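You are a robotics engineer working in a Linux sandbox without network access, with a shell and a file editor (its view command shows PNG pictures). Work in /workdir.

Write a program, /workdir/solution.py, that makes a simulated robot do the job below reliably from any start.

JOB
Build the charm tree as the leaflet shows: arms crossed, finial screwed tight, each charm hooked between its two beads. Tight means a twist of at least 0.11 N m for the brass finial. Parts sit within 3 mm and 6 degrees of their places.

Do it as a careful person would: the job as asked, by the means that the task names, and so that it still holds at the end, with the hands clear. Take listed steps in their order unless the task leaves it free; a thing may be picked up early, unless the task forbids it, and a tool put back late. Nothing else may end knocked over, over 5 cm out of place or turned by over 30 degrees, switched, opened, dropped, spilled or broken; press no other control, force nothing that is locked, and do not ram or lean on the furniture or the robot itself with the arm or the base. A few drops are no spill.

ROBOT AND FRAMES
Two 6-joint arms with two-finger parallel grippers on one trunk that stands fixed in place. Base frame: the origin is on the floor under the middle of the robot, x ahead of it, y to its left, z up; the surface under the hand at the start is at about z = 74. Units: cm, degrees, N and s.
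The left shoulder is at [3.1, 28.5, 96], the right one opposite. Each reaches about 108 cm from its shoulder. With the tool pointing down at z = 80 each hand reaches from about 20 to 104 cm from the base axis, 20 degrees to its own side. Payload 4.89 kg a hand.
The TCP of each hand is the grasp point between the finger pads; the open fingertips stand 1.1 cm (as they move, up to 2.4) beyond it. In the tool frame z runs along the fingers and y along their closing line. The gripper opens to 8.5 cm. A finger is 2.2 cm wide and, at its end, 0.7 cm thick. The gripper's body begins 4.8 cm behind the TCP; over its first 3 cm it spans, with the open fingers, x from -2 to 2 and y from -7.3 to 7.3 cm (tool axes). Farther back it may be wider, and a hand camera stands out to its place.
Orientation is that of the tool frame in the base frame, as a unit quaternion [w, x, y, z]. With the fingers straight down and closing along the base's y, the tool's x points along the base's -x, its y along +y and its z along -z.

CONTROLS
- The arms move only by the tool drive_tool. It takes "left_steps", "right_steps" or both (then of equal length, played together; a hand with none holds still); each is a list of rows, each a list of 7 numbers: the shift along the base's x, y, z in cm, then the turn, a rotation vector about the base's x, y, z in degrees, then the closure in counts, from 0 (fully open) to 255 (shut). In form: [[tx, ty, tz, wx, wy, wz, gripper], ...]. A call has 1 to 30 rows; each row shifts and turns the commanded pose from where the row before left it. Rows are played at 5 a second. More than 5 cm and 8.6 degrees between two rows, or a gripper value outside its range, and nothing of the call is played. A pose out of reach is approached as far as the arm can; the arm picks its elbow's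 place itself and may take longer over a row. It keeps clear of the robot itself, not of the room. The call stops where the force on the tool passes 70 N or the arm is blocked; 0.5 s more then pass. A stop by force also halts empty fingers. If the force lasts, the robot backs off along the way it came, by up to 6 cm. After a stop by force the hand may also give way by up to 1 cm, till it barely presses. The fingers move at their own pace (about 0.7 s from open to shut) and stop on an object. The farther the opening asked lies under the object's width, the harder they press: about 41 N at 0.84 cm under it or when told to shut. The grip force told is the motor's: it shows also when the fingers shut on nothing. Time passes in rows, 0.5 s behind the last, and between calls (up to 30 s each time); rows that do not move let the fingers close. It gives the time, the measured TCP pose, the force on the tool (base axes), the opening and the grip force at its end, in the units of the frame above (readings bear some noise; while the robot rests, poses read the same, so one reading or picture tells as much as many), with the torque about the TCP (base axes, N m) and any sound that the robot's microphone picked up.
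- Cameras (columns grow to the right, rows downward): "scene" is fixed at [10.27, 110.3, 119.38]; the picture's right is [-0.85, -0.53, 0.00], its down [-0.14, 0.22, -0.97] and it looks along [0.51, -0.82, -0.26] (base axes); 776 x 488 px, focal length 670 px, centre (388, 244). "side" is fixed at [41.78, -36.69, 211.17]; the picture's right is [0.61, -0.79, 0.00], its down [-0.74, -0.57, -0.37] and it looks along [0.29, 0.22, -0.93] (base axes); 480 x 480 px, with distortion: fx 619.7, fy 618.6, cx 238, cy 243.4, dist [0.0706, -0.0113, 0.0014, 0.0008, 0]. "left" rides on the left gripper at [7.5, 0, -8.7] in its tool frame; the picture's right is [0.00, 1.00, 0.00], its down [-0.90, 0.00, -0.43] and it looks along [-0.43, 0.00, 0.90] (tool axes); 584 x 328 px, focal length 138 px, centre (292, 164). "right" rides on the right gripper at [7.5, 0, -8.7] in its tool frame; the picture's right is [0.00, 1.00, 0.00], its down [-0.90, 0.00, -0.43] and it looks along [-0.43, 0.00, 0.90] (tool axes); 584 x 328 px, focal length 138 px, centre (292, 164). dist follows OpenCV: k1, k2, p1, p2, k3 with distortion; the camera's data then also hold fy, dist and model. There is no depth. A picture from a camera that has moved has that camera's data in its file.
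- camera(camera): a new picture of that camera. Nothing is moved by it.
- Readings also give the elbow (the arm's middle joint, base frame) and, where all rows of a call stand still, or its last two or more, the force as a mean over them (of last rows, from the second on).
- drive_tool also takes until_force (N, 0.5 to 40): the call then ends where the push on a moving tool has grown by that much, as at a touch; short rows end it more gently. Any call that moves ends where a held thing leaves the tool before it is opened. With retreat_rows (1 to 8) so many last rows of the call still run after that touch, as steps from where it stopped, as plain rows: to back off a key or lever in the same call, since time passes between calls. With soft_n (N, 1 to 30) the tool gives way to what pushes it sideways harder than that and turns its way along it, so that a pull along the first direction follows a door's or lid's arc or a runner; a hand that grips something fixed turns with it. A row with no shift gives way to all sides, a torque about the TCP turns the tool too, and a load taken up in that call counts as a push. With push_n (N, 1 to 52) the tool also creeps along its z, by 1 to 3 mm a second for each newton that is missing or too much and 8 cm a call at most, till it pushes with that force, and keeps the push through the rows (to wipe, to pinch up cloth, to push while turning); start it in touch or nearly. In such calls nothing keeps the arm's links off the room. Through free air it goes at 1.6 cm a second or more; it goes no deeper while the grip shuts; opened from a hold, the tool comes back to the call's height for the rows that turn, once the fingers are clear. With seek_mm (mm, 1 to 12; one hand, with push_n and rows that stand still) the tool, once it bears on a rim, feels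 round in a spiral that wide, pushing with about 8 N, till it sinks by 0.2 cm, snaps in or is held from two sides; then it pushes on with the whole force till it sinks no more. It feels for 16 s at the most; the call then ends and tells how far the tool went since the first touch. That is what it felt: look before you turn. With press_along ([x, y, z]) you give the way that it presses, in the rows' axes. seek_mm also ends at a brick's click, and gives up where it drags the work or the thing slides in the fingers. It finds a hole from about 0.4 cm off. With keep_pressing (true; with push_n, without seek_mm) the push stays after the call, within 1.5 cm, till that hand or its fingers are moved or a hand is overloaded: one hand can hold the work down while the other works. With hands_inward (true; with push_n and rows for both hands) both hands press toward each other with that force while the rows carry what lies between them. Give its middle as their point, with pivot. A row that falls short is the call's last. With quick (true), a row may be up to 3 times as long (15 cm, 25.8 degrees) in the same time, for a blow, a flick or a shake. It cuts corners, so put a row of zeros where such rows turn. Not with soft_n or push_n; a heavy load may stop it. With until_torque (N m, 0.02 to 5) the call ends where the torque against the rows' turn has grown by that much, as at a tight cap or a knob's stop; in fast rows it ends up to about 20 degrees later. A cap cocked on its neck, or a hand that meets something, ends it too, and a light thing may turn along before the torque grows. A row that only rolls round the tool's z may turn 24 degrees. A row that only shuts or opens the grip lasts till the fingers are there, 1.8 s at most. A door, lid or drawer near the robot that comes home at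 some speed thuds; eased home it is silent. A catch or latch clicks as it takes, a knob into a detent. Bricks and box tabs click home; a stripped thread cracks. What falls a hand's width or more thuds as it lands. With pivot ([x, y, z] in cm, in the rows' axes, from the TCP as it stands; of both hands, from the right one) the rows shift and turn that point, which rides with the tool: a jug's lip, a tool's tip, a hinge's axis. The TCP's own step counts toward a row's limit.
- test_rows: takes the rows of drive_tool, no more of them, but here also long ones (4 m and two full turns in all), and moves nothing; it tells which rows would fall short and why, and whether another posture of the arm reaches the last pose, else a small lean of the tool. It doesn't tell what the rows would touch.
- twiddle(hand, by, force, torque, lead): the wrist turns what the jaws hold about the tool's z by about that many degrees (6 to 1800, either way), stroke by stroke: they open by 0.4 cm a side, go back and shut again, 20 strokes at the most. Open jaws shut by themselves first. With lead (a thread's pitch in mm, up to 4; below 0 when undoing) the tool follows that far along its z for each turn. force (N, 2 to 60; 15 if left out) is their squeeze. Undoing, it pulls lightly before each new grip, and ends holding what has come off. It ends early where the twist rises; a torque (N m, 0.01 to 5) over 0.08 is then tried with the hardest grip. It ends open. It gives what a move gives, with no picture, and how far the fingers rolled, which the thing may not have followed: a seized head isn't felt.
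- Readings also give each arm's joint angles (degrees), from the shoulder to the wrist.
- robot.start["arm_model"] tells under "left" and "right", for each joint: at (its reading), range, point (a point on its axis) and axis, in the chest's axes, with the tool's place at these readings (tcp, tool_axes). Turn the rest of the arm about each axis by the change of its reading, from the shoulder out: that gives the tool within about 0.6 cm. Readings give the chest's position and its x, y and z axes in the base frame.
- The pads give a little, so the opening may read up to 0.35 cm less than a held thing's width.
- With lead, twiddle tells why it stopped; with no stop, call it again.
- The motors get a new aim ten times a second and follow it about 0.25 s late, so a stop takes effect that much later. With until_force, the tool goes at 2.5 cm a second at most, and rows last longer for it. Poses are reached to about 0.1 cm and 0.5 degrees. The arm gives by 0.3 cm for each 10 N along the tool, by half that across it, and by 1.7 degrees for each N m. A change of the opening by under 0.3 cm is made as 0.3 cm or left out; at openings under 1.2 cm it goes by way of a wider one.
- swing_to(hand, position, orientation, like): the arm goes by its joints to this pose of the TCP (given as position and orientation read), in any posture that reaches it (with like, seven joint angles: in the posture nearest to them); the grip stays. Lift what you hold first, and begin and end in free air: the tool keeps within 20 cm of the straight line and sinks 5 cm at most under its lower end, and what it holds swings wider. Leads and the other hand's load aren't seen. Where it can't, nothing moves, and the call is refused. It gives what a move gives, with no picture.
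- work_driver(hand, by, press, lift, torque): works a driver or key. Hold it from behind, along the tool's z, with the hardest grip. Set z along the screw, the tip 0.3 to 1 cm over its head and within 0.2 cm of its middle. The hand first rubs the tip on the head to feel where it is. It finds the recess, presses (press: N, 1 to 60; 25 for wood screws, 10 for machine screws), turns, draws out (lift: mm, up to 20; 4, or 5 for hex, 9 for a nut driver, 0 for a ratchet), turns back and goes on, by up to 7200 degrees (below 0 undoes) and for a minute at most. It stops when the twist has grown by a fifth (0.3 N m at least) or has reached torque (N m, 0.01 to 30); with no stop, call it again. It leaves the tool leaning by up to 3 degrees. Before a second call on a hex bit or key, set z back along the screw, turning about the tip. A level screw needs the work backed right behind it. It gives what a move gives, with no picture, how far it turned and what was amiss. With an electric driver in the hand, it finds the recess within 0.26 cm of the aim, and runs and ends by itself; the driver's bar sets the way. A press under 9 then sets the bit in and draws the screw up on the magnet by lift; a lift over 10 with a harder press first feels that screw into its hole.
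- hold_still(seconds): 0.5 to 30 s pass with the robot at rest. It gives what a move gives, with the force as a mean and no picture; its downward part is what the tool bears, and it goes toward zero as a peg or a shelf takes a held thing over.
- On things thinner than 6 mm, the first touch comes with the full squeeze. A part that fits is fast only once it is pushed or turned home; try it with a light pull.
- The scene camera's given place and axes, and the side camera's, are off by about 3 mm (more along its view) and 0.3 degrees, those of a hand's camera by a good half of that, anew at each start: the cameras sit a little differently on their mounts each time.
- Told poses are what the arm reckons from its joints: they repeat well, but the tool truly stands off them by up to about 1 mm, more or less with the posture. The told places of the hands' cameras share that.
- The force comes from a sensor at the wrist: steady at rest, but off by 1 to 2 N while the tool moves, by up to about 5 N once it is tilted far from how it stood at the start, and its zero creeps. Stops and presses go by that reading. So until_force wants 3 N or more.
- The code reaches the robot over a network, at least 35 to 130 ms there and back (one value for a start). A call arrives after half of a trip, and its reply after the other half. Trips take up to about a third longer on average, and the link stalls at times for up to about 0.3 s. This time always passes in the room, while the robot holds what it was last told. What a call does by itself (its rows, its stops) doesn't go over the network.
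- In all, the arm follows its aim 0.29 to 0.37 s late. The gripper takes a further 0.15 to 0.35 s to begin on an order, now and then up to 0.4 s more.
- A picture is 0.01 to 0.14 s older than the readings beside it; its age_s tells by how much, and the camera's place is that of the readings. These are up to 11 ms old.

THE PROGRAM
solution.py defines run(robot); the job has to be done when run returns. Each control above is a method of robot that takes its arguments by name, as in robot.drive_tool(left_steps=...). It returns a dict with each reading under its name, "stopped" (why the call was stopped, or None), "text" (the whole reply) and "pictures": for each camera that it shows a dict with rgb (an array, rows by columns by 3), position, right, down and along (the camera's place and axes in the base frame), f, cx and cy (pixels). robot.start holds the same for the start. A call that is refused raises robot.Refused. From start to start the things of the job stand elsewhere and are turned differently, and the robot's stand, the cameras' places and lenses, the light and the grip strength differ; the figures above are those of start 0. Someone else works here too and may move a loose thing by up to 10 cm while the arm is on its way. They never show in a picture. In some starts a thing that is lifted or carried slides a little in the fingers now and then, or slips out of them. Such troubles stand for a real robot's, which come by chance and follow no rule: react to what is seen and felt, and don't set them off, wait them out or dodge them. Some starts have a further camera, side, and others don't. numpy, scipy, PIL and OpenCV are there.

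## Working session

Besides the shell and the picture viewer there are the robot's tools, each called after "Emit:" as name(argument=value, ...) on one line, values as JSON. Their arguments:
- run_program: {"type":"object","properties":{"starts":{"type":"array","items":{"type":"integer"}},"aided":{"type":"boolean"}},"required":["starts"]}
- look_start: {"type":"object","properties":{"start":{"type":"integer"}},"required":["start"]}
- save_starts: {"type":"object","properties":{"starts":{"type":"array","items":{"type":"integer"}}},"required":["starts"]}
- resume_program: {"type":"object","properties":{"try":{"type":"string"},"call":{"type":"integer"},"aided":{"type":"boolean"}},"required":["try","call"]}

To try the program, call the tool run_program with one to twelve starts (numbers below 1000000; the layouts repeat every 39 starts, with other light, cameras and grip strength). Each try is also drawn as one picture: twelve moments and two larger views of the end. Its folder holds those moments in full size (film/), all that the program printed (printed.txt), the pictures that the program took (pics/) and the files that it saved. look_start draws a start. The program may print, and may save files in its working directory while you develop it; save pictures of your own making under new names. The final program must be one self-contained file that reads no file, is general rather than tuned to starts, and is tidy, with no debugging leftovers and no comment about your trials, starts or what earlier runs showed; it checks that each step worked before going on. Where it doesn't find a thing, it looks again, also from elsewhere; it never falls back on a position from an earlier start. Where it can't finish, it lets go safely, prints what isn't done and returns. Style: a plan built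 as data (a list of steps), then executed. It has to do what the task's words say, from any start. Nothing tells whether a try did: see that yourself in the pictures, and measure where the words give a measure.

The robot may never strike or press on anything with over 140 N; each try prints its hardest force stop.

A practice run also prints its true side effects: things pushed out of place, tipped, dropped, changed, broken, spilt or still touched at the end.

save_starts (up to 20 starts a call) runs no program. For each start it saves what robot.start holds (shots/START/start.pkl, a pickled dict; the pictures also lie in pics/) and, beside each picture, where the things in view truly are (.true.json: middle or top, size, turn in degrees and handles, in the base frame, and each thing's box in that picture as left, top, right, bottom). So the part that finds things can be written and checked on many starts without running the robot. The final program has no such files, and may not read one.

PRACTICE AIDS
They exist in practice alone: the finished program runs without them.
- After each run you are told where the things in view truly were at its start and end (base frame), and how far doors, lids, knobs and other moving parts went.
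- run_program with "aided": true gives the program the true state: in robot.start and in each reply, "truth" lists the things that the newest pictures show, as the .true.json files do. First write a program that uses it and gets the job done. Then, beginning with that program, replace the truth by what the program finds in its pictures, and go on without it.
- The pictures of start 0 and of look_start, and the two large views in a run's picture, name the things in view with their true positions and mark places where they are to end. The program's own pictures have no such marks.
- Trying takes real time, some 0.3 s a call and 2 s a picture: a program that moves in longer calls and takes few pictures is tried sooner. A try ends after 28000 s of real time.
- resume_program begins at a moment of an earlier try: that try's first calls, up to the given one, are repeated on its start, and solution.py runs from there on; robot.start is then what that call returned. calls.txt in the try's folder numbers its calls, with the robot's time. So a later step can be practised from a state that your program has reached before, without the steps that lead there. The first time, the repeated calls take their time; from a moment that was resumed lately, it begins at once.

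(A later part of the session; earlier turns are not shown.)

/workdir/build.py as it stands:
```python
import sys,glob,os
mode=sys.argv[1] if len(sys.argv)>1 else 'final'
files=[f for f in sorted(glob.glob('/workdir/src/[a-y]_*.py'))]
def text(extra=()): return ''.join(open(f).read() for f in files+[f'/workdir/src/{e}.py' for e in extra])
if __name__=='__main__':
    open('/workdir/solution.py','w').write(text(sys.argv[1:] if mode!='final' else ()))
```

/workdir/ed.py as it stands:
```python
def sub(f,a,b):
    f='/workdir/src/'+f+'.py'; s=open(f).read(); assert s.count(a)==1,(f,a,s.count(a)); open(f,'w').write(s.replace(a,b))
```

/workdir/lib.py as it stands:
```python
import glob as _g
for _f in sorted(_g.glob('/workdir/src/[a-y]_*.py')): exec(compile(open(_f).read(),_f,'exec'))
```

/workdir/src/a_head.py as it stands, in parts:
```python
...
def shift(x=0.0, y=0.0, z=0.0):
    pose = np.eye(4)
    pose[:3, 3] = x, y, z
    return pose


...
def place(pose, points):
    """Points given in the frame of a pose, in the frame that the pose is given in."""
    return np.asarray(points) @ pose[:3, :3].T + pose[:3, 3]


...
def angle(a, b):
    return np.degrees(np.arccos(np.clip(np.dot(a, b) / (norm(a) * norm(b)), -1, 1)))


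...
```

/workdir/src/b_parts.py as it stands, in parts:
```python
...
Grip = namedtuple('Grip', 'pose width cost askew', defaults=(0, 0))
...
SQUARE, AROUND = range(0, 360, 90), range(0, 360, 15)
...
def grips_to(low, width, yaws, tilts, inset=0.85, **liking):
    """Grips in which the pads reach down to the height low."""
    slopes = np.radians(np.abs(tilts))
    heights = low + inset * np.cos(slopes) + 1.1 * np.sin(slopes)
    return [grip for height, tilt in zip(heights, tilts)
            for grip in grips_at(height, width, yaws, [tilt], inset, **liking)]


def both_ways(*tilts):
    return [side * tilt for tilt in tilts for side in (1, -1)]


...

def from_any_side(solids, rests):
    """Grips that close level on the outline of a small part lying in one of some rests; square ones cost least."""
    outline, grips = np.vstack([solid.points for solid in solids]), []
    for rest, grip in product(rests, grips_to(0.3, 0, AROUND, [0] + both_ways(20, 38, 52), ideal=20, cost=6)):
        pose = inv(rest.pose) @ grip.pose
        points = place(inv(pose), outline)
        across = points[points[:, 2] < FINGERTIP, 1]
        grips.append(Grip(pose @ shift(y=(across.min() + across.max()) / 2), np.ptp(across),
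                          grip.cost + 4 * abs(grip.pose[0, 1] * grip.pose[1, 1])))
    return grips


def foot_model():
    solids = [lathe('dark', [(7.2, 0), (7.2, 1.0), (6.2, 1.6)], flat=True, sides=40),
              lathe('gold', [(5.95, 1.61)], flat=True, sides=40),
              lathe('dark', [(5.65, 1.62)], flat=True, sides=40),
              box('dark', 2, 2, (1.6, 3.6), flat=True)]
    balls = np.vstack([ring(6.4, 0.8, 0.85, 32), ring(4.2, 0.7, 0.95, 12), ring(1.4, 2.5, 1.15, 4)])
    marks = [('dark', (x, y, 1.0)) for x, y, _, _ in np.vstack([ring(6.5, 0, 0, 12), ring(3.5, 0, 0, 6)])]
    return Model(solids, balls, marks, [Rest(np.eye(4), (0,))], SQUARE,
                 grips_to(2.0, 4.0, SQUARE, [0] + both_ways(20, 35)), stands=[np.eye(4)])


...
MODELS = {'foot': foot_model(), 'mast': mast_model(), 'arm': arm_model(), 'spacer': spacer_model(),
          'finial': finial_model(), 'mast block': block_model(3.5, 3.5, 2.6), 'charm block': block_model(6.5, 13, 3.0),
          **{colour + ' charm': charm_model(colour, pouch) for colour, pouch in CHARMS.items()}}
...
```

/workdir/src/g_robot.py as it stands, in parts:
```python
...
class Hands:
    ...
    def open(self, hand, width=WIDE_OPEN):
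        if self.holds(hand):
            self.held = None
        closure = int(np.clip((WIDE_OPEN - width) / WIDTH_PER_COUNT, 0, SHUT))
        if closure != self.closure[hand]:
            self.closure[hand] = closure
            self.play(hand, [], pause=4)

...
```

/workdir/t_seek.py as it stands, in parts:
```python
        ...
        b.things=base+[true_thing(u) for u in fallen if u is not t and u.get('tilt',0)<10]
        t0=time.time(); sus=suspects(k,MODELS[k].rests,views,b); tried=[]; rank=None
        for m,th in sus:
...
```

```bash
cd /workdir && python3 - <<'E'
from ed import sub
s=open('src/b_parts.py').read(); a=s.index('def from_any_side'); b=s.index('def foot_model')
sub('b_parts',s[a:b],'''def from_any_side(solids, rests, low=0.3):
    """Grips that close level on the outline of a small part lying in one of some rests; square ones cost least."""
    grips = []
    for rest, grip in product(rests, grips_to(low, 0, AROUND, [0] + both_ways(20, 38, 52), ideal=20, cost=6)):
        outline, closing = place(rest.pose, np.vstack([solid.points for solid in solids])), grip.pose[:3, 1]
        across = outline[outline[:, 2] > low] @ closing
        pose = inv(rest.pose) @ grip.pose @ shift(y=(across.min() + across.max()) / 2)
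        grips.append(Grip(pose, np.ptp(across), grip.cost + 4 * abs(closing[0] * closing[1])))
    return grips


''')
E
python3 - <<'E'
from lib import *
for k in ('finial','spacer'): print(sorted({(round(angle(g.pose[:3,1],(0,0,1))),round(float(g.width),2)) for g in MODELS[k].rescues}))
E
export OMP_NUM_THREADS=1 OPENBLAS_NUM_THREADS=1; sed 's/suspects(k,MODELS\[k\].rests,views,b)/suspects(k,[Rest(shift(z=up)@p,y) for up in (0,2.4) for p,y in MODELS[k].rests],views,b)/' t_seek.py > t_seek2.py; timeout 560 python3 t_seek2.py > /tmp/seek2.txt 2>&1 & timeout 560 python3 t_seek.py > /tmp/seek1.txt 2>&1; wait; wc -l /tmp/seek?.txt; for f in 1 2; do echo == $f; grep -v "rank (1," /tmp/seek$f.txt; done; paste <(grep -o "rank ([^o]*)[^o]* of\|rank None" /tmp/seek1.txt | sed 's/np.float[0-9]*//g') <(grep -o "rank ([^o]*)[^o]* of\|rank None" /tmp/seek2.txt| sed 's/np.float[0-9]*//g') | head -0; tail -5 /tmp/seek2.txt
```

```text
[(5, 3.49), (16, 3.58), (30, 3.51), (38, 3.13), (40, 3.1), (45, 3.22), (47, 3.14), (56, 3.18), (60, 3.17), (67, 3.16), (75, 3.13), (78, 3.09), (90, 2.95), (90, 2.98), (102, 3.09), (105, 3.13), (113, 3.16), (120, 3.17), (124, 3.18), (133, 3.14), (135, 3.22), (140, 3.1), (142, 3.13), (150, 3.51), (164, 3.58), (175, 3.49)]
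[(0, 4.0), (15, 4.38), (30, 4.46), (45, 4.24), (60, 3.83), (75, 3.22), (90, 2.4), (105, 3.22), (120, 3.83), (135, 4.24), (150, 4.46), (165, 4.38), (180, 4.0)]
   66 /tmp/seek1.txt
   66 /tmp/seek2.txt
  132 total
== 1
== 2
014_start7 green charm  [ 83.3 -18.9  79.9] tilt 0 rank (1, np.float64(0.0), np.float64(0.24)) of 12 7.0s
014_start7 green charm  [ 80.9 -12.9  79.5] tilt 64 rank (1, 0, np.float64(0.17)) of 8 5.2s
014_start7 blue charm   [ 70.1 -10.1  82.5] tilt 0 rank (1, np.float64(0.1), np.float64(0.21)) of 7 3.9s
014_start7 blue charm   [ 89.3 -18.1  82.5] tilt 0 rank (1, np.float64(0.1), np.float64(0.24)) of 8 5.4s
014_start7 finial       [79.  24.8 75.7] tilt 0 rank (1, np.float64(0.0), np.float64(0.72)) of 11 2.8s
```

```bash
cd /workdir && python3 - <<'E'
from ed import sub
sub('z_fault',"kinds = rng.choice(_FAULT_KINDS, _FAULT_N, replace=False)","kinds = ['finial', 'spacer', rng.choice(['arm', 'arm', 'arm', 'yellow charm', 'red charm', 'green charm', 'blue charm'])]")
sub('z_fault',"rng.random() < 0.2","rng.random() < 0.05")
E
python3 build.py z_rec z_fault && python3 -c "import ast;ast.parse(open('solution.py').read())"
```

```text
(no output)
```

Emit:
run_program(starts=[290,275,279,283,286,294,297,301,304,307,309,311], aided=true)

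```text
start 290: the program ran to its end; ended at 1106 s after 435 calls; force stops 0; side effects: none; picture: runs/030_start290/film.png
truly, at the start (base frame, cm): round black foot middle [74.2, -1.5, 75.8], turned 145.0 degrees; red mast middle [100.2, 24.8, 85.8], turned -71.0 degrees; beaded arm middle [68.3, 26.1, 74.7], turned -95.0 degrees; beaded arm middle [76.8, 24.7, 74.7], turned -98.0 degrees; red spacer middle [88.3, 29.4, 76.0], turned 50.0 degrees; yellow pouch charm middle [81.6, -19.7, 79.9], turned -97.0 degrees; yellow pouch charm middle [73.7, -26.9, 79.9], turned -97.0 degrees; red ball charm middle [67.7, -18.1, 79.9], turned -97.0 degrees; red ball charm middle [88.5, -20.5, 79.9], turned -97.0 degrees; green pouch charm middle [80.7, -27.7, 79.9], turned -97.0 degrees; green pouch charm middle [74.6, -18.9, 79.9], turned -97.0 degrees; blue ball charm middle [66.8, -26.1, 79.9], turned -97.0 degrees; blue ball charm middle [87.6, -28.5, 79.9], turned -97.0 degrees; brass finial middle [86.9, 21.7, 75.7], turned -74.0 degrees; charm block middle [77.6, -23.3, 75.5], turned -97.0 degrees
truly, at the end (base frame, cm): round black foot middle [74.4, 0.1, 75.8], turned 135.0 degrees; red mast middle [74.4, 0.1, 86.8], turned -134.0 degrees; beaded arm middle [74.4, 0.1, 90.8], turned -45.0 degrees; beaded arm middle [74.4, 0.1, 96.2], turned -135.0 degrees; red spacer middle [74.4, 0.1, 93.5], turned 30.0 degrees; yellow pouch charm middle [78.4, -4.0, 85.9], turned 46.0 degrees; yellow pouch charm middle [70.3, 3.9, 85.9], turned 46.0 degrees; red ball charm middle [66.5, 8.0, 85.9], turned 46.0 degrees; red ball charm middle [82.3, -7.9, 85.9], turned 46.0 degrees; green pouch charm middle [78.3, 4.2, 91.3], turned -44.0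 degrees; green pouch charm middle [70.4, -3.8, 91.3], turned -45.0 degrees; blue ball charm middle [66.4, -7.8, 91.3], turned -44.0 degrees; blue ball charm middle [82.2, 7.8, 91.3], turned -44.0 degrees; brass finial middle [74.4, 0.1, 98.6], turned 116.0 degrees
spacer: the spacer has slipped out
finial: the finial has slipped out
second yellow charm: the yellow charm has slipped out
The charm tree is built.

start 275: the program ran to its end; ended at 1170 s after 466 calls; force stops 0; side effects: none; picture: runs/030_start275/film.png
truly, at the start (base frame, cm): round black foot middle [79.0, -2.9, 75.8], turned -82.0 degrees; red mast middle [92.1, 13.5, 85.8], turned -113.0 degrees; beaded arm middle [67.8, 21.5, 74.7], turned 90.0 degrees; beaded arm middle [75.1, 26.5, 74.7], turned -87.0 degrees; red spacer middle [83.1, 20.0, 76.0], turned 144.0 degrees; yellow pouch charm middle [78.5, -18.7, 79.9], turned -98.0 degrees; yellow pouch charm middle [70.5, -25.7, 79.9], turned -98.0 degrees; red ball charm middle [64.7, -16.8, 79.9], turned -98.0 degrees; red ball charm middle [85.5, -19.6, 79.9], turned -98.0 degrees; green pouch charm middle [77.5, -26.6, 79.9], turned -98.0 degrees; green pouch charm middle [71.6, -17.7, 79.9], turned -98.0 degrees; blue ball charm middle [63.6, -24.7, 79.9], turned -98.0 degrees; blue ball charm middle [84.4, -27.6, 79.9], turned -98.0 degrees; brass finial middle [87.3, 27.4, 75.7], turned -84.0 degrees; charm block middle [74.5, -22.2, 75.5], turned -98.0 degrees
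truly, at the end (base frame, cm): round black foot middle [76.0, -1.8, 75.8], turned -47.0 degrees; red mast middle [76.0, -1.8, 86.8], turned -138.0 degrees; beaded arm middle [76.0, -1.8, 96.2], turned 41.0 degrees; beaded arm middle [76.0, -1.8, 90.8], turned -48.0 degrees; red spacer middle [76.0, -1.8, 93.5], turned 117.0 degrees; yellow pouch charm middle [79.7, -5.9, 85.9], turned 42.0 degrees; yellow pouch charm middle [72.4, 2.5, 85.9], turned 42.0 degrees; red ball charm middle [68.4, 6.5, 85.9], turned 42.0 degrees; red ball charm middle [83.3, -10.2, 85.9], turned 42.0 degrees; green pouch charm middle [71.9, -5.6, 91.3], turned -48.0 degrees; green pouch charm middle [80.0, 2.0, 91.3], turned -49.0 degrees; blue ball charm middle [84.1, 5.6, 91.3], turned -48.0 degrees; blue ball charm middle [67.6, -9.3, 91.3], turned -48.0 degrees; brass finial middle [76.0, -1.8, 98.6], turned 139.0 degrees
spacer: the spacer has slipped out
finial: the finial has slipped out
first red charm: the red charm has slipped out
The charm tree is built.

start 279: the program ran to its end; ended at 1110 s after 450 calls; force stops 0; side effects: none; picture: runs/030_start279/film.png
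truly, at the start (base frame, cm): round black foot middle [77.7, 11.8, 75.8], turned -82.0 degrees; red mast middle [98.9, 23.5, 85.8], turned -112.0 degrees; beaded arm middle [80.8, 47.1, 74.7], turned -87.0 degrees; beaded arm middle [67.7, 38.8, 74.7], turned -77.0 degrees; red spacer middle [108.3, 38.6, 76.0], turned 30.0 degrees; yellow pouch charm middle [81.4, -4.9, 79.9], turned -60.0 degrees; yellow pouch charm middle [79.4, -15.3, 79.9], turned -60.0 degrees; red ball charm middle [69.3, -11.9, 79.9], turned -60.0 degrees; red ball charm middle [87.4, -1.3, 79.9], turned -60.0 degrees; green pouch charm middle [85.4, -11.8, 79.9], turned -60.0 degrees; green pouch charm middle [75.3, -8.4, 79.9], turned -60.0 degrees; blue ball charm middle [73.4, -18.8, 79.9], turned -60.0 degrees; blue ball charm middle [91.5, -8.2, 79.9], turned -60.0 degrees; brass finial middle [88.2, 35.2, 75.7], turned -66.0 degrees; charm block middle [80.4, -10.1, 75.5], turned -60.0 degrees
truly, at the end (base frame, cm): round black foot middle [71.0, 11.9, 75.8], turned -90.0 degrees; red mast middle [70.9, 11.9, 86.8], turned -89.0 degrees; beaded arm middle [70.9, 11.9, 90.8], turned -179.0 degrees; beaded arm middle [71.0, 11.9, 96.2], turned -90.0 degrees; red spacer middle [71.0, 11.9, 93.5], turned 112.0 degrees; yellow pouch charm middle [76.6, 12.1, 85.9], turned 91.0 degrees; yellow pouch charm middle [65.3, 11.9, 85.9], turned 91.0 degrees; red ball charm middle [82.2, 12.3, 85.9], turned 91.0 degrees; red ball charm middle [59.9, 11.6, 85.9], turned 91.0 degrees; green pouch charm middle [71.1, 6.3, 91.3], turned 0.0 degrees; green pouch charm middle [70.9, 17.5, 91.3], turned 0.0 degrees; blue ball charm middle [71.2, 0.7, 91.3], turned 0.0 degrees; blue ball charm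 middle [71.0, 23.0, 91.3], turned 1.0 degrees; brass finial middle [70.9, 11.9, 98.6], turned -109.0 degrees
spacer: the spacer has slipped out
upper arm: the arm has slipped out
finial: the finial has slipped out
The charm tree is built.

start 283: the program ran to its end; ended at 1409 s after 549 calls; force stops 0; side effects: none; picture: runs/030_start283/film.png
truly, at the start (base frame, cm): round black foot middle [86.2, -1.9, 75.8], turned 123.0 degrees; red mast middle [103.6, 7.3, 85.8], turned -87.0 degrees; beaded arm middle [75.8, 24.1, 74.7], turned -86.0 degrees; beaded arm middle [81.9, 26.4, 74.7], turned -93.0 degrees; red spacer middle [95.7, 35.7, 76.0], turned 35.0 degrees; yellow pouch charm middle [90.1, -22.9, 79.9], turned -73.0 degrees; yellow pouch charm middle [85.7, -32.6, 79.9], turned -73.0 degrees; red ball charm middle [76.7, -27.0, 79.9], turned -73.0 degrees; red ball charm middle [96.8, -20.9, 79.9], turned -73.0 degrees; green pouch charm middle [92.4, -30.6, 79.9], turned -73.0 degrees; green pouch charm middle [83.4, -25.0, 79.9], turned -73.0 degrees; blue ball charm middle [79.0, -34.7, 79.9], turned -73.0 degrees; blue ball charm middle [99.1, -28.5, 79.9], turned -73.0 degrees; brass finial middle [96.2, 24.3, 75.7], turned -72.0 degrees; charm block middle [87.9, -27.8, 75.5], turned -73.0 degrees
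truly, at the end (base frame, cm): round black foot middle [78.1, -5.9, 75.8], turned 90.0 degrees; red mast middle [78.1, -5.9, 86.8], turned -90.0 degrees; beaded arm middle [78.1, -5.9, 96.2], turned 178.0 degrees; beaded arm middle [78.1, -5.8, 90.8], turned -91.0 degrees; red spacer middle [78.1, -5.9, 93.5], turned -48.0 degrees; yellow pouch charm middle [78.0, -11.5, 85.9], turned -2.0 degrees; yellow pouch charm middle [78.0, -0.1, 85.9], turned -1.0 degrees; red ball charm middle [78.3, 5.3, 85.9], turned -1.0 degrees; red ball charm middle [77.7, -17.1, 85.9], turned -1.0 degrees; green pouch charm middle [83.6, -6.2, 91.3], turned -92.0 degrees; green pouch charm middle [72.5, -5.8, 91.3], turned -92.0 degrees; blue ball charm middle [89.1, -6.2, 91.3], turned -92.0 degrees; blue ball charm middle [66.7, -5.6, 91.3], turned -91.0 degrees; brass finial middle [78.1, -5.9, 98.6], turned -140.0 degrees
spacer: the spacer has slipped out
finial: the finial has slipped out
first blue charm: the blue charm has slipped out
first blue charm: the blue charm has slipped out
first blue charm: the blue charm is not where it should be
The charm tree is built.

start 286: the program ran to its end; ended at 1330 s after 509 calls; force stops 0; side effects: none; picture: runs/030_start286/film.png
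truly, at the start (base frame, cm): round black foot middle [82.9, -4.5, 75.8], turned -37.0 degrees; red mast middle [102.4, 14.6, 85.8], turned -73.0 degrees; beaded arm middle [73.5, 24.7, 74.7], turned -91.0 degrees; beaded arm middle [79.9, 25.1, 74.7], turned -87.0 degrees; red spacer middle [110.6, 23.9, 76.0], turned 37.0 degrees; yellow pouch charm middle [89.8, -25.2, 79.9], turned -86.0 degrees; yellow pouch charm middle [83.4, -33.7, 79.9], turned -86.0 degrees; red ball charm middle [75.8, -26.2, 79.9], turned -86.0 degrees; red ball charm middle [96.8, -24.7, 79.9], turned -86.0 degrees; green pouch charm middle [90.4, -33.2, 79.9], turned -86.0 degrees; green pouch charm middle [82.8, -25.7, 79.9], turned -86.0 degrees; blue ball charm middle [76.4, -34.2, 79.9], turned -86.0 degrees; blue ball charm middle [97.3, -32.7, 79.9], turned -86.0 degrees; brass finial middle [93.4, 20.9, 75.7], turned -57.0 degrees; charm block middle [86.6, -29.4, 75.5], turned -86.0 degrees
truly, at the end (base frame, cm): round black foot middle [76.0, -4.5, 75.8], turned -45.0 degrees; red mast middle [76.0, -4.5, 86.8], turned -136.0 degrees; beaded arm middle [76.0, -4.5, 96.2], turned -137.0 degrees; beaded arm middle [76.0, -4.5, 90.8], turned -46.0 degrees; red spacer middle [76.0, -4.5, 93.5], turned -144.0 degrees; yellow pouch charm middle [80.1, -8.6, 85.9], turned 43.0 degrees; yellow pouch charm middle [72.1, -0.4, 85.9], turned 44.0 degrees; red ball charm middle [68.5, 3.6, 85.9], turned 43.0 degrees; red ball charm middle [83.9, -12.5, 85.9], turned 44.0 degrees; green pouch charm middle [80.2, -0.8, 91.3], turned -46.0 degrees; green pouch charm middle [71.9, -8.4, 91.3], turned -47.0 degrees; blue ball charm middle [67.8, -12.3, 91.3], turned -47.0 degrees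; blue ball charm middle [84.3, 3.0, 91.3], turned -46.0 degrees; brass finial middle [76.0, -4.5, 98.6], turned 45.0 degrees
spacer: the spacer has slipped out
finial: the finial is not where it should be
first yellow charm: the yellow charm has slipped out
The charm tree is built.

start 294: the program ran to its end; ended at 1575 s after 624 calls; force stops 0; side effects: none; picture: runs/030_start294/film.png
truly, at the start (base frame, cm): round black foot middle [81.1, 9.9, 75.8], turned -101.0 degrees; red mast middle [93.9, 29.8, 85.8], turned -100.0 degrees; beaded arm middle [71.4, 36.4, 74.7], turned -81.0 degrees; beaded arm middle [83.9, 37.2, 74.7], turned -82.0 degrees; red spacer middle [101.4, 15.8, 76.0], turned 63.0 degrees; yellow pouch charm middle [84.0, -8.3, 79.9], turned -75.0 degrees; yellow pouch charm middle [79.3, -17.8, 79.9], turned -75.0 degrees; red ball charm middle [70.5, -11.9, 79.9], turned -75.0 degrees; red ball charm middle [90.7, -6.4, 79.9], turned -75.0 degrees; green pouch charm middle [86.1, -16.0, 79.9], turned -75.0 degrees; green pouch charm middle [77.2, -10.1, 79.9], turned -75.0 degrees; blue ball charm middle [72.6, -19.7, 79.9], turned -75.0 degrees; blue ball charm middle [92.8, -14.1, 79.9], turned -75.0 degrees; brass finial middle [108.1, 30.8, 75.7], turned 113.0 degrees; mast block middle [93.9, 29.8, 75.3], turned -100.0 degrees; charm block middle [81.7, -13.0, 75.5], turned -75.0 degrees
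truly, at the end (base frame, cm): round black foot middle [76.0, 9.0, 75.8], turned -90.0 degrees; red mast middle [76.0, 9.0, 86.8], turned -89.0 degrees; beaded arm middle [76.1, 9.0, 90.8], turned -89.0 degrees; beaded arm middle [80.7, 10.7, 76.3], turned -90.0 degrees; red spacer middle [76.0, 9.0, 93.5], turned -42.0 degrees; yellow pouch charm middle [84.0, -8.3, 79.9], turned -75.0 degrees; yellow pouch charm middle [79.3, -17.8, 79.9], turned -75.0 degrees; red ball charm middle [70.5, -11.9, 79.9], turned -75.0 degrees; red ball charm middle [90.7, -6.4, 79.9], turned -75.0 degrees; green pouch charm middle [86.1, -16.0, 79.9], turned -75.0 degrees; green pouch charm middle [77.2, -10.1, 79.9], turned -75.0 degrees; blue ball charm middle [72.6, -19.7, 79.9], turned -75.0 degrees; blue ball charm middle [92.8, -14.1, 79.9], turned -75.0 degrees; brass finial middle [108.1, 30.8, 75.7], turned 113.0 degrees
foot: the foot is not where it should be
lower arm: the arm has slipped out
spacer: the spacer has slipped out
upper arm: no arm is seen that can be brought to its place
upper arm: no arm is seen that can be brought to its place
upper arm: no arm is seen that can be brought to its place
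upper arm: no arm is seen that can be brought to its place
upper arm: no arm is seen that can be brought to its place
upper arm: no arm is seen that can be brought to its place
Not done: upper arm, finial, finial tight, first yellow charm, second yellow charm, first red charm, second red charm, first green charm, second green charm, first blue charm, second blue charm, inspection

start 297: the program ran to its end; ended at 1334 s after 525 calls; force stops 0; side effects: none; picture: runs/030_start297/film.png
truly, at the start (base frame, cm): round black foot middle [86.0, 0.0, 75.8], turned -81.0 degrees; red mast middle [107.4, 11.3, 85.8], turned -69.0 degrees; beaded arm middle [73.0, 33.7, 74.7], turned -83.0 degrees; beaded arm middle [81.4, 31.8, 74.7], turned -91.0 degrees; red spacer middle [92.0, 20.0, 76.0], turned -90.0 degrees; yellow pouch charm middle [87.8, -17.0, 79.9], turned -95.0 degrees; yellow pouch charm middle [80.1, -24.3, 79.9], turned -95.0 degrees; red ball charm middle [73.8, -15.7, 79.9], turned -95.0 degrees; red ball charm middle [94.8, -17.6, 79.9], turned -95.0 degrees; green pouch charm middle [87.1, -24.9, 79.9], turned -95.0 degrees; green pouch charm middle [80.8, -16.3, 79.9], turned -95.0 degrees; blue ball charm middle [73.1, -23.7, 79.9], turned -95.0 degrees; blue ball charm middle [94.0, -25.6, 79.9], turned -95.0 degrees; brass finial middle [91.0, 37.1, 75.7], turned -63.0 degrees; charm block middle [83.9, -20.6, 75.5], turned -95.0 degrees
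truly, at the end (base frame, cm): round black foot middle [75.9, 0.1, 75.8], turned -135.0 degrees; red mast middle [75.9, 0.0, 86.8], turned -134.0 degrees; beaded arm middle [75.9, 0.1, 90.8], turned -44.0 degrees; beaded arm middle [75.9, 0.0, 96.2], turned -135.0 degrees; red spacer middle [75.9, 0.0, 93.5], turned -78.0 degrees; yellow pouch charm middle [80.2, -3.8, 85.9], turned 45.0 degrees; yellow pouch charm middle [72.0, 4.0, 85.9], turned 46.0 degrees; red ball charm middle [67.9, 7.8, 85.9], turned 46.0 degrees; red ball charm middle [84.0, -7.6, 85.9], turned 46.0 degrees; green pouch charm middle [79.8, 4.2, 91.3], turned -45.0 degrees; green pouch charm middle [71.9, -3.9, 91.3], turned -45.0 degrees; blue ball charm middle [68.0, -7.8, 91.3], turned -44.0 degrees; blue ball charm middle [83.9, 7.8, 91.3], turned -44.0 degrees; brass finial middle [75.9, 0.0, 98.6], turned 18.0 degrees
lower arm: the arm is not where it should be
spacer: the spacer has slipped out
upper arm: the arm has slipped out
finial: the finial has slipped out
second red charm: the red charm has slipped out
The charm tree is built.

start 301: the program ran to its end; ended at 1233 s after 460 calls; force stops 0; side effects: none; picture: runs/030_start301/film.png
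truly, at the start (base frame, cm): round black foot middle [86.0, 2.5, 75.8], turned 16.0 degrees; red mast middle [90.4, 31.6, 85.8], turned -107.0 degrees; beaded arm middle [73.1, 35.7, 74.7], turned -88.0 degrees; beaded arm middle [79.6, 29.0, 74.7], turned -89.0 degrees; red spacer middle [71.4, 6.4, 76.0], turned 133.0 degrees; yellow pouch charm middle [85.9, -15.9, 79.9], turned -106.0 degrees; yellow pouch charm middle [77.0, -21.6, 79.9], turned -106.0 degrees; red ball charm middle [72.5, -12.0, 79.9], turned -106.0 degrees; red ball charm middle [92.6, -17.8, 79.9], turned -106.0 degrees; green pouch charm middle [83.7, -23.6, 79.9], turned -106.0 degrees; green pouch charm middle [79.2, -13.9, 79.9], turned -106.0 degrees; blue ball charm middle [70.2, -19.7, 79.9], turned -106.0 degrees; blue ball charm middle [90.4, -25.5, 79.9], turned -106.0 degrees; brass finial middle [98.3, 33.6, 75.7], turned -85.0 degrees; charm block middle [81.4, -18.8, 75.5], turned -106.0 degrees; mast block middle [90.4, 31.6, 75.3], turned -107.0 degrees
truly, at the end (base frame, cm): round black foot middle [76.1, 2.9, 75.8], turned 45.0 degrees; red mast middle [76.1, 2.9, 86.8], turned -136.0 degrees; beaded arm middle [76.1, 2.9, 90.8], turned -46.0 degrees; beaded arm middle [76.1, 2.9, 96.2], turned -136.0 degrees; red spacer middle [76.0, 2.9, 93.5], turned 134.0 degrees; yellow pouch charm middle [79.8, -1.2, 85.9], turned 44.0 degrees; yellow pouch charm middle [72.3, 7.1, 85.9], turned 44.0 degrees; red ball charm middle [83.9, -5.1, 85.9], turned 44.0 degrees; red ball charm middle [68.3, 11.0, 85.9], turned 43.0 degrees; green pouch charm middle [80.2, 6.7, 91.3], turned -46.0 degrees; green pouch charm middle [72.1, -0.9, 91.3], turned -47.0 degrees; blue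 ball charm middle [84.3, 10.6, 91.3], turned -46.0 degrees; blue ball charm middle [68.0, -5.0, 91.3], turned -47.0 degrees; brass finial middle [76.1, 2.9, 98.6], turned -135.0 degrees
foot: the spacer has slipped out
lower arm: the arm has slipped out
finial: the finial has slipped out
The charm tree is built.

start 304: the program ran to its end; ended at 1230 s after 485 calls; force stops 0; side effects: none; picture: runs/030_start304/film.png
truly, at the start (base frame, cm): round black foot middle [82.0, -4.5, 75.8], turned -148.0 degrees; red mast middle [101.1, 6.3, 85.8], turned -99.0 degrees; beaded arm middle [71.0, 25.2, 74.7], turned -82.0 degrees; beaded arm middle [79.9, 23.0, 74.7], turned -79.0 degrees; red spacer middle [88.0, 27.5, 76.0], turned -32.0 degrees; yellow pouch charm middle [83.4, -24.0, 79.9], turned -77.0 degrees; yellow pouch charm middle [78.4, -33.4, 79.9], turned -77.0 degrees; red ball charm middle [69.8, -27.2, 79.9], turned -77.0 degrees; red ball charm middle [90.2, -22.4, 79.9], turned -77.0 degrees; green pouch charm middle [85.3, -31.8, 79.9], turned -77.0 degrees; green pouch charm middle [76.6, -25.6, 79.9], turned -77.0 degrees; blue ball charm middle [71.6, -35.0, 79.9], turned -77.0 degrees; blue ball charm middle [92.1, -30.2, 79.9], turned -77.0 degrees; brass finial middle [107.1, 27.9, 75.7], turned 106.0 degrees; charm block middle [80.9, -28.7, 75.5], turned -77.0 degrees
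truly, at the end (base frame, cm): round black foot middle [75.9, 0.0, 75.8], turned -135.0 degrees; red mast middle [75.9, 0.0, 86.8], turned -134.0 degrees; beaded arm middle [75.9, -0.1, 96.2], turned -134.0 degrees; beaded arm middle [75.9, -0.1, 90.8], turned -44.0 degrees; red spacer middle [75.9, 0.0, 93.5], turned -75.0 degrees; yellow pouch charm middle [79.9, -4.1, 85.9], turned 46.0 degrees; yellow pouch charm middle [71.8, 3.8, 85.9], turned 46.0 degrees; red ball charm middle [67.8, 7.7, 85.9], turned 46.0 degrees; red ball charm middle [83.8, -7.9, 85.9], turned 46.0 degrees; green pouch charm middle [79.8, 4.1, 91.3], turned -44.0 degrees; green pouch charm middle [72.1, -4.1, 91.3], turned -44.0 degrees; blue ball charm middle [68.0, -8.1, 91.3], turned -44.0 degrees; blue ball charm middle [83.8, 7.9, 91.3], turned -44.0 degrees; brass finial middle [75.9, 0.0, 98.6], turned -40.0 degrees
spacer: the spacer has slipped out
upper arm: the arm has slipped out
finial: the finial has slipped out
second red charm: the red charm has slipped out
The charm tree is built.

start 307: the program ran to its end; ended at 1292 s after 498 calls; force stops 0; side effects: none; picture: runs/030_start307/film.png
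truly, at the start (base frame, cm): round black foot middle [72.3, 7.7, 75.8], turned 96.0 degrees; red mast middle [98.2, 18.2, 85.8], turned -62.0 degrees; beaded arm middle [66.2, 39.4, 74.7], turned -109.0 degrees; beaded arm middle [78.1, 35.2, 74.7], turned -84.0 degrees; red spacer middle [93.9, 28.2, 76.0], turned 1.0 degrees; yellow pouch charm middle [82.0, -9.6, 79.9], turned -84.0 degrees; yellow pouch charm middle [76.0, -18.4, 79.9], turned -84.0 degrees; red ball charm middle [68.1, -11.2, 79.9], turned -84.0 degrees; red ball charm middle [89.0, -8.9, 79.9], turned -84.0 degrees; green pouch charm middle [82.9, -17.6, 79.9], turned -84.0 degrees; green pouch charm middle [75.1, -10.4, 79.9], turned -84.0 degrees; blue ball charm middle [69.0, -19.2, 79.9], turned -84.0 degrees; blue ball charm middle [89.9, -16.8, 79.9], turned -84.0 degrees; brass finial middle [84.6, 40.8, 75.7], turned -117.0 degrees; charm block middle [79.0, -14.0, 75.5], turned -84.0 degrees
truly, at the end (base frame, cm): round black foot middle [69.3, 4.6, 75.8], turned 135.0 degrees; red mast middle [69.3, 4.6, 86.8], turned -134.0 degrees; beaded arm middle [69.3, 4.6, 96.2], turned -134.0 degrees; beaded arm middle [69.3, 4.6, 90.8], turned -43.0 degrees; red spacer middle [69.3, 4.5, 93.5], turned 75.0 degrees; yellow pouch charm middle [65.3, 8.6, 85.9], turned 47.0 degrees; yellow pouch charm middle [73.5, 0.8, 85.9], turned 46.0 degrees; red ball charm middle [61.3, 12.4, 85.9], turned 47.0 degrees; red ball charm middle [77.6, -3.0, 85.9], turned 47.0 degrees; green pouch charm middle [65.6, 0.5, 91.3], turned -45.0 degrees; green pouch charm middle [73.3, 8.4, 91.3], turned -44.0 degrees; blue ball charm middle [61.6, -3.6, 91.3], turned -44.0 degrees; blue ball charm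 middle [77.2, 12.5, 91.3], turned -44.0 degrees; brass finial middle [69.3, 4.6, 98.6], turned 57.0 degrees
lower arm: the arm is not where it should be
spacer: the spacer has slipped out
finial: the finial has slipped out
second green charm: the green charm has slipped out
The charm tree is built.

start 309: the program ran to its end; ended at 1150 s after 451 calls; force stops 0; side effects: none; picture: runs/030_start309/film.png
truly, at the start (base frame, cm): round black foot middle [77.9, -4.9, 75.8], turned 127.0 degrees; red mast middle [93.8, 19.4, 85.8], turned -79.0 degrees; beaded arm middle [64.1, 15.7, 74.7], turned -92.0 degrees; beaded arm middle [79.9, 27.0, 74.7], turned -95.0 degrees; red spacer middle [91.7, 40.6, 76.0], turned 95.0 degrees; yellow pouch charm middle [84.1, -23.2, 79.9], turned -100.0 degrees; yellow pouch charm middle [75.8, -29.8, 79.9], turned -100.0 degrees; red ball charm middle [70.3, -20.7, 79.9], turned -100.0 degrees; red ball charm middle [91.0, -24.4, 79.9], turned -100.0 degrees; green pouch charm middle [82.7, -31.1, 79.9], turned -100.0 degrees; green pouch charm middle [77.2, -22.0, 79.9], turned -100.0 degrees; blue ball charm middle [68.9, -28.6, 79.9], turned -100.0 degrees; blue ball charm middle [89.6, -32.3, 79.9], turned -100.0 degrees; brass finial middle [88.4, 28.0, 75.7], turned -128.0 degrees; charm block middle [79.9, -26.5, 75.5], turned -100.0 degrees
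truly, at the end (base frame, cm): round black foot middle [75.4, -1.6, 75.8], turned 135.0 degrees; red mast middle [75.4, -1.6, 86.8], turned -135.0 degrees; beaded arm middle [75.4, -1.6, 96.2], turned 46.0 degrees; beaded arm middle [75.4, -1.6, 90.8], turned -43.0 degrees; red spacer middle [75.4, -1.6, 93.5], turned 47.0 degrees; yellow pouch charm middle [79.6, -5.3, 85.9], turned 46.0 degrees; yellow pouch charm middle [71.3, 2.3, 85.9], turned 47.0 degrees; red ball charm middle [67.4, 6.2, 85.9], turned 47.0 degrees; red ball charm middle [83.7, -9.2, 85.9], turned 48.0 degrees; green pouch charm middle [79.4, 2.4, 91.3], turned -44.0 degrees; green pouch charm middle [71.6, -5.7, 91.3], turned -44.0 degrees; blue ball charm middle [67.7, -9.8, 91.3], turned -44.0 degrees; blue ball charm middle [83.3, 6.3, 91.3], turned -44.0 degrees; brass finial middle [75.4, -1.6, 98.6], turned -156.0 degrees
spacer: the spacer has slipped out
upper arm: the arm has slipped out
finial: the finial has slipped out
The charm tree is built.

start 311: the program ran to its end; ended at 1067 s after 428 calls; force stops 0; side effects: none; picture: runs/030_start311/film.png
truly, at the start (base frame, cm): round black foot middle [79.5, 2.4, 75.8], turned 27.0 degrees; red mast middle [83.5, 23.8, 85.8], turned -64.0 degrees; beaded arm middle [65.5, 31.3, 74.7], turned -87.0 degrees; beaded arm middle [73.7, 31.2, 74.7], turned -86.0 degrees; red spacer middle [103.1, 12.3, 76.0], turned 0.0 degrees; yellow pouch charm middle [77.2, -18.1, 79.9], turned -64.0 degrees; yellow pouch charm middle [74.4, -28.4, 79.9], turned -64.0 degrees; red ball charm middle [64.6, -24.2, 79.9], turned -64.0 degrees; red ball charm middle [83.5, -15.1, 79.9], turned -64.0 degrees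; green pouch charm middle [80.7, -25.3, 79.9], turned -64.0 degrees; green pouch charm middle [70.9, -21.1, 79.9], turned -64.0 degrees; blue ball charm middle [68.1, -31.4, 79.9], turned -64.0 degrees; blue ball charm middle [87.0, -22.3, 79.9], turned -64.0 degrees; brass finial middle [103.4, 30.3, 75.7], turned -92.0 degrees; mast block middle [83.5, 23.8, 75.3], turned -64.0 degrees; charm block middle [75.8, -23.2, 75.5], turned -64.0 degrees
truly, at the end (base frame, cm): round black foot middle [75.3, -0.1, 75.8], turned 45.0 degrees; red mast middle [75.3, -0.1, 86.8], turned -134.0 degrees; beaded arm middle [75.3, -0.1, 90.8], turned -45.0 degrees; beaded arm middle [75.3, -0.2, 96.2], turned -135.0 degrees; red spacer middle [75.3, -0.1, 93.5], turned -83.0 degrees; yellow pouch charm middle [79.4, -4.1, 85.9], turned 45.0 degrees; yellow pouch charm middle [71.3, 3.7, 85.9], turned 45.0 degrees; red ball charm middle [67.5, 7.6, 85.9], turned 45.0 degrees; red ball charm middle [83.2, -8.3, 85.9], turned 45.0 degrees; green pouch charm middle [79.2, 3.7, 91.3], turned -45.0 degrees; green pouch charm middle [71.3, -4.2, 91.3], turned -45.0 degrees; blue ball charm middle [67.2, -8.1, 91.3], turned -45.0 degrees; blue ball charm middle [83.2, 7.5, 91.3], turned -45.0 degrees; brass finial middle [75.3, -0.1, 98.6], turned -178.0 degrees
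spacer: the spacer has slipped out
upper arm: the arm has slipped out
finial: the finial has slipped out
The charm tree is built.
```

```bash
cd /workdir && ls && ls keep src && cat build.py && wc -l src/* && tail -60 runs/030_start294/log.txt
```

```text
body.py
build.py
dev.py
ed.py
edges.json
explib.py
keep
lib.py
pics
runs
shots
show.py
solution.py
src
start0
study.py
t1.py
t2.py
t_across.py
t_along.py
t_any.py
t_bias.py
t_cal.py
t_cand.py
t_close.py
t_cover.py
t_drop.py
t_end.py
t_find.py
t_fing.py
t_flip.py
t_gauge.py
t_hang.py
t_hem.py
t_hem2.py
t_hist.py
t_loose.py
t_marg.py
t_marg2.py
t_mast2034.py
t_mc.py
t_mc2.py
t_moves.py
t_ov.py
t_prof.py
t_prof2.py
t_replay.py
t_scores.py
t_seek.py
t_seek2.py
t_sheet2034.py
t_show.py
t_sim.py
t_site.py
t_sites.py
t_span.py
t_state.py
t_stats.py
t_stops.py
t_tmp.py
t_truth.py
t_why.py
t_zoom.py
tools.py
v
keep:
1
final_022.py
final_025.py
final_026.py
solution_013.py
solution_015_zrec.py
src_013
src_015
src_019
src_021
src_025
src_026

src:
a_head.py
b_parts.py
c_arm.py
d_bench.py
e_view.py
f_find.py
g_robot.py
h_job.py
y_plan.py
z_drop.py
z_fault.py
z_hem.py
z_rec.py
z_survey.py
import sys,glob,os
mode=sys.argv[1] if len(sys.argv)>1 else 'final'
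files=[f for f in sorted(glob.glob('/workdir/src/[a-y]_*.py'))]
def text(extra=()): return ''.join(open(f).read() for f in files+[f'/workdir/src/{e}.py' for e in extra])
if __name__=='__main__':
    open('/workdir/solution.py','w').write(text(sys.argv[1:] if mode!='final' else ()))
    90 src/a_head.py
   269 src/b_parts.py
   193 src/c_arm.py
   264 src/d_bench.py
   259 src/e_view.py
   227 src/f_find.py
   130 src/g_robot.py
   463 src/h_job.py
    46 src/y_plan.py
    63 src/z_drop.py
    32 src/z_fault.py
    62 src/z_hem.py
    79 src/z_rec.py
     6 src/z_survey.py
  2183 total
1296.1 c519 look v204 right look_around-survey (91.0 -16.0 108.0) tilt 15
1303.2 c522 look v205 left look_around-survey (71.1 31.9 110.0) tilt 0
1305.7 c524 look v206 left look_around-survey (92.9 34.0 108.0) tilt 20
1308.4 c526 look v207 left look_around-survey (91.0 12.0 108.0) tilt 20
1311.0 c528 look v208 left look_around-survey (72.0 6.0 110.0) tilt 0
1319.0 c530 look v209 left look_around-survey (82.0 20.1 107.9) tilt 5
1322.2 c532 look v210 left look_around-survey (84.0 52.0 108.0) tilt 5
1326.0 c534 look v211 left look_around-survey (63.0 17.9 108.0) tilt 10
1333.1 c537 look v212 right look_around-survey (78.0 -6.0 109.0) tilt 5
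1336.5 c539 look v213 right look_around-survey (84.0 -42.0 108.0) tilt 5
1339.8 c541 look v214 right look_around-survey (62.9 -12.0 108.0) tilt 10
1351.2 c544 look v215 left study-new (77.5 70.6 80.7) tilt 0
1357.1 c546 look v216 left study-new (77.8 67.9 80.1) tilt 25
1366.7 c549 look v217 left study-new (77.8 73.0 80.2) tilt 25
1366.7 c549   study False loose (77.5 70.5 74.7) (80.5 72.3 74.6) arm err (-0.22 61.60 -1.72) yaw -84.8 lean 159.5/0 match 0.08
1373.2 c551 look v218 left study-new (76.5 72.8 83.1) tilt 0
1379.2 c553 look v219 left study-new (76.8 70.2 82.5) tilt 25
1387.8 c556 look v220 left study-new (76.7 75.3 82.4) tilt 25
1387.8 c556   study False loose (76.5 72.8 77.1) (79.4 73.4 75.5) arm err (-1.26 62.74 -0.78) yaw 80.5 lean 30.5/0 match 0.05
1393.9 c558 look v221 left study-new (81.3 71.0 80.8) tilt 0
1399.7 c560 look v222 left study-new (81.5 68.5 80.1) tilt 25
1406.6 c562 look v223 left study-new (81.4 73.6 80.2) tilt 25
1406.6 c562   study False loose (81.2 71.0 74.7) (83.6 72.3 74.6) arm err (2.89 61.58 -1.74) yaw -89.5 lean 48.3/0 match 0.07
1413.3 c564 look v224 left study-new (80.5 74.0 83.1) tilt 0
1419.3 c566 look v225 left study-new (80.7 71.4 82.5) tilt 25
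1425.8 c568 look v226 left study-new (80.7 76.4 82.5) tilt 25
1425.8 c568   study False loose (80.4 74.0 77.1) (81.9 73.3 75.4) arm err (1.21 62.62 -0.93) yaw -88.8 lean 22.1/0 match 0.05
1425.8 c568 survey 15 things; tree 4 ['arm'] []
1425.8 c568 == STEP upper arm real 2149
1425.8 c568 !! FAILED upper arm no arm is seen that can be brought to its place
1437.8 c572 look v227 right look_around-survey (71.0 -24.0 110.1) tilt 0
1440.4 c574 look v228 right look_around-survey (91.0 -16.0 108.0) tilt 15
1447.4 c577 look v229 left look_around-survey (71.0 32.0 110.0) tilt 0
1450.0 c579 look v230 left look_around-survey (93.0 34.0 108.1) tilt 20
1452.8 c581 look v231 left look_around-survey (91.0 12.0 108.0) tilt 20
1455.3 c583 look v232 left look_around-survey (72.0 5.9 110.0) tilt 1
1463.7 c585 look v233 left look_around-survey (82.0 20.0 108.0) tilt 5
1466.7 c587 look v234 left look_around-survey (84.0 52.0 107.9) tilt 5
1470.5 c589 look v235 left look_around-survey (63.0 18.1 108.0) tilt 10
1477.6 c592 look v236 right look_around-survey (78.0 -6.1 109.0) tilt 5
1481.0 c594 look v237 right look_around-survey (84.0 -42.0 108.0) tilt 5
1484.3 c596 look v238 right look_around-survey (63.0 -12.0 108.0) tilt 10
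1495.4 c599 look v239 left study-new (76.5 72.8 83.0) tilt 0
1501.4 c601 look v240 left study-new (76.7 70.3 82.5) tilt 25
1509.2 c604 look v241 left study-new (76.9 75.3 82.6) tilt 25
1509.2 c604   study False loose (76.5 72.8 77.1) (78.9 71.6 74.1) arm err (-1.78 60.90 -2.21) yaw -88.9 lean 53.8/0 match 0.06
1515.2 c606 look v242 left study-new (81.5 71.8 80.7) tilt 0
1520.9 c608 look v243 left study-new (81.7 69.3 80.1) tilt 25
1527.4 c610 look v244 left study-new (81.8 74.3 80.2) tilt 25
1527.4 c610   study False loose (81.5 71.8 74.7) (81.8 72.0 74.3) arm err (1.14 61.27 -2.01) yaw -86.7 lean 52.4/0 match 0.07
1534.4 c612 look v245 left study-new (76.7 77.4 80.7) tilt 0
1540.5 c614 look v246 left study-new (76.9 74.9 80.2) tilt 25
1547.1 c616 look v247 left study-new (76.9 80.0 80.2) tilt 25
1547.1 c616   study False loose (76.7 77.4 74.7) (77.7 76.3 75.4) arm err (-2.97 65.56 -0.88) yaw 86.6 lean 63.8/0 match 0.04
1553.7 c618 look v248 left study-new (80.7 74.1 83.1) tilt 0
1559.6 c620 look v249 left study-new (80.9 71.6 82.5) tilt 25
1566.1 c622 look v250 left study-new (80.9 76.7 82.5) tilt 25
1566.1 c622   study False loose (80.7 74.1 77.1) (80.4 73.3 75.4) arm err (-0.29 62.64 -0.90) yaw -88.8 lean 112.1/0 match 0.05
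1566.1 c622 survey 15 things; tree 4 ['arm'] []
real 2259
```

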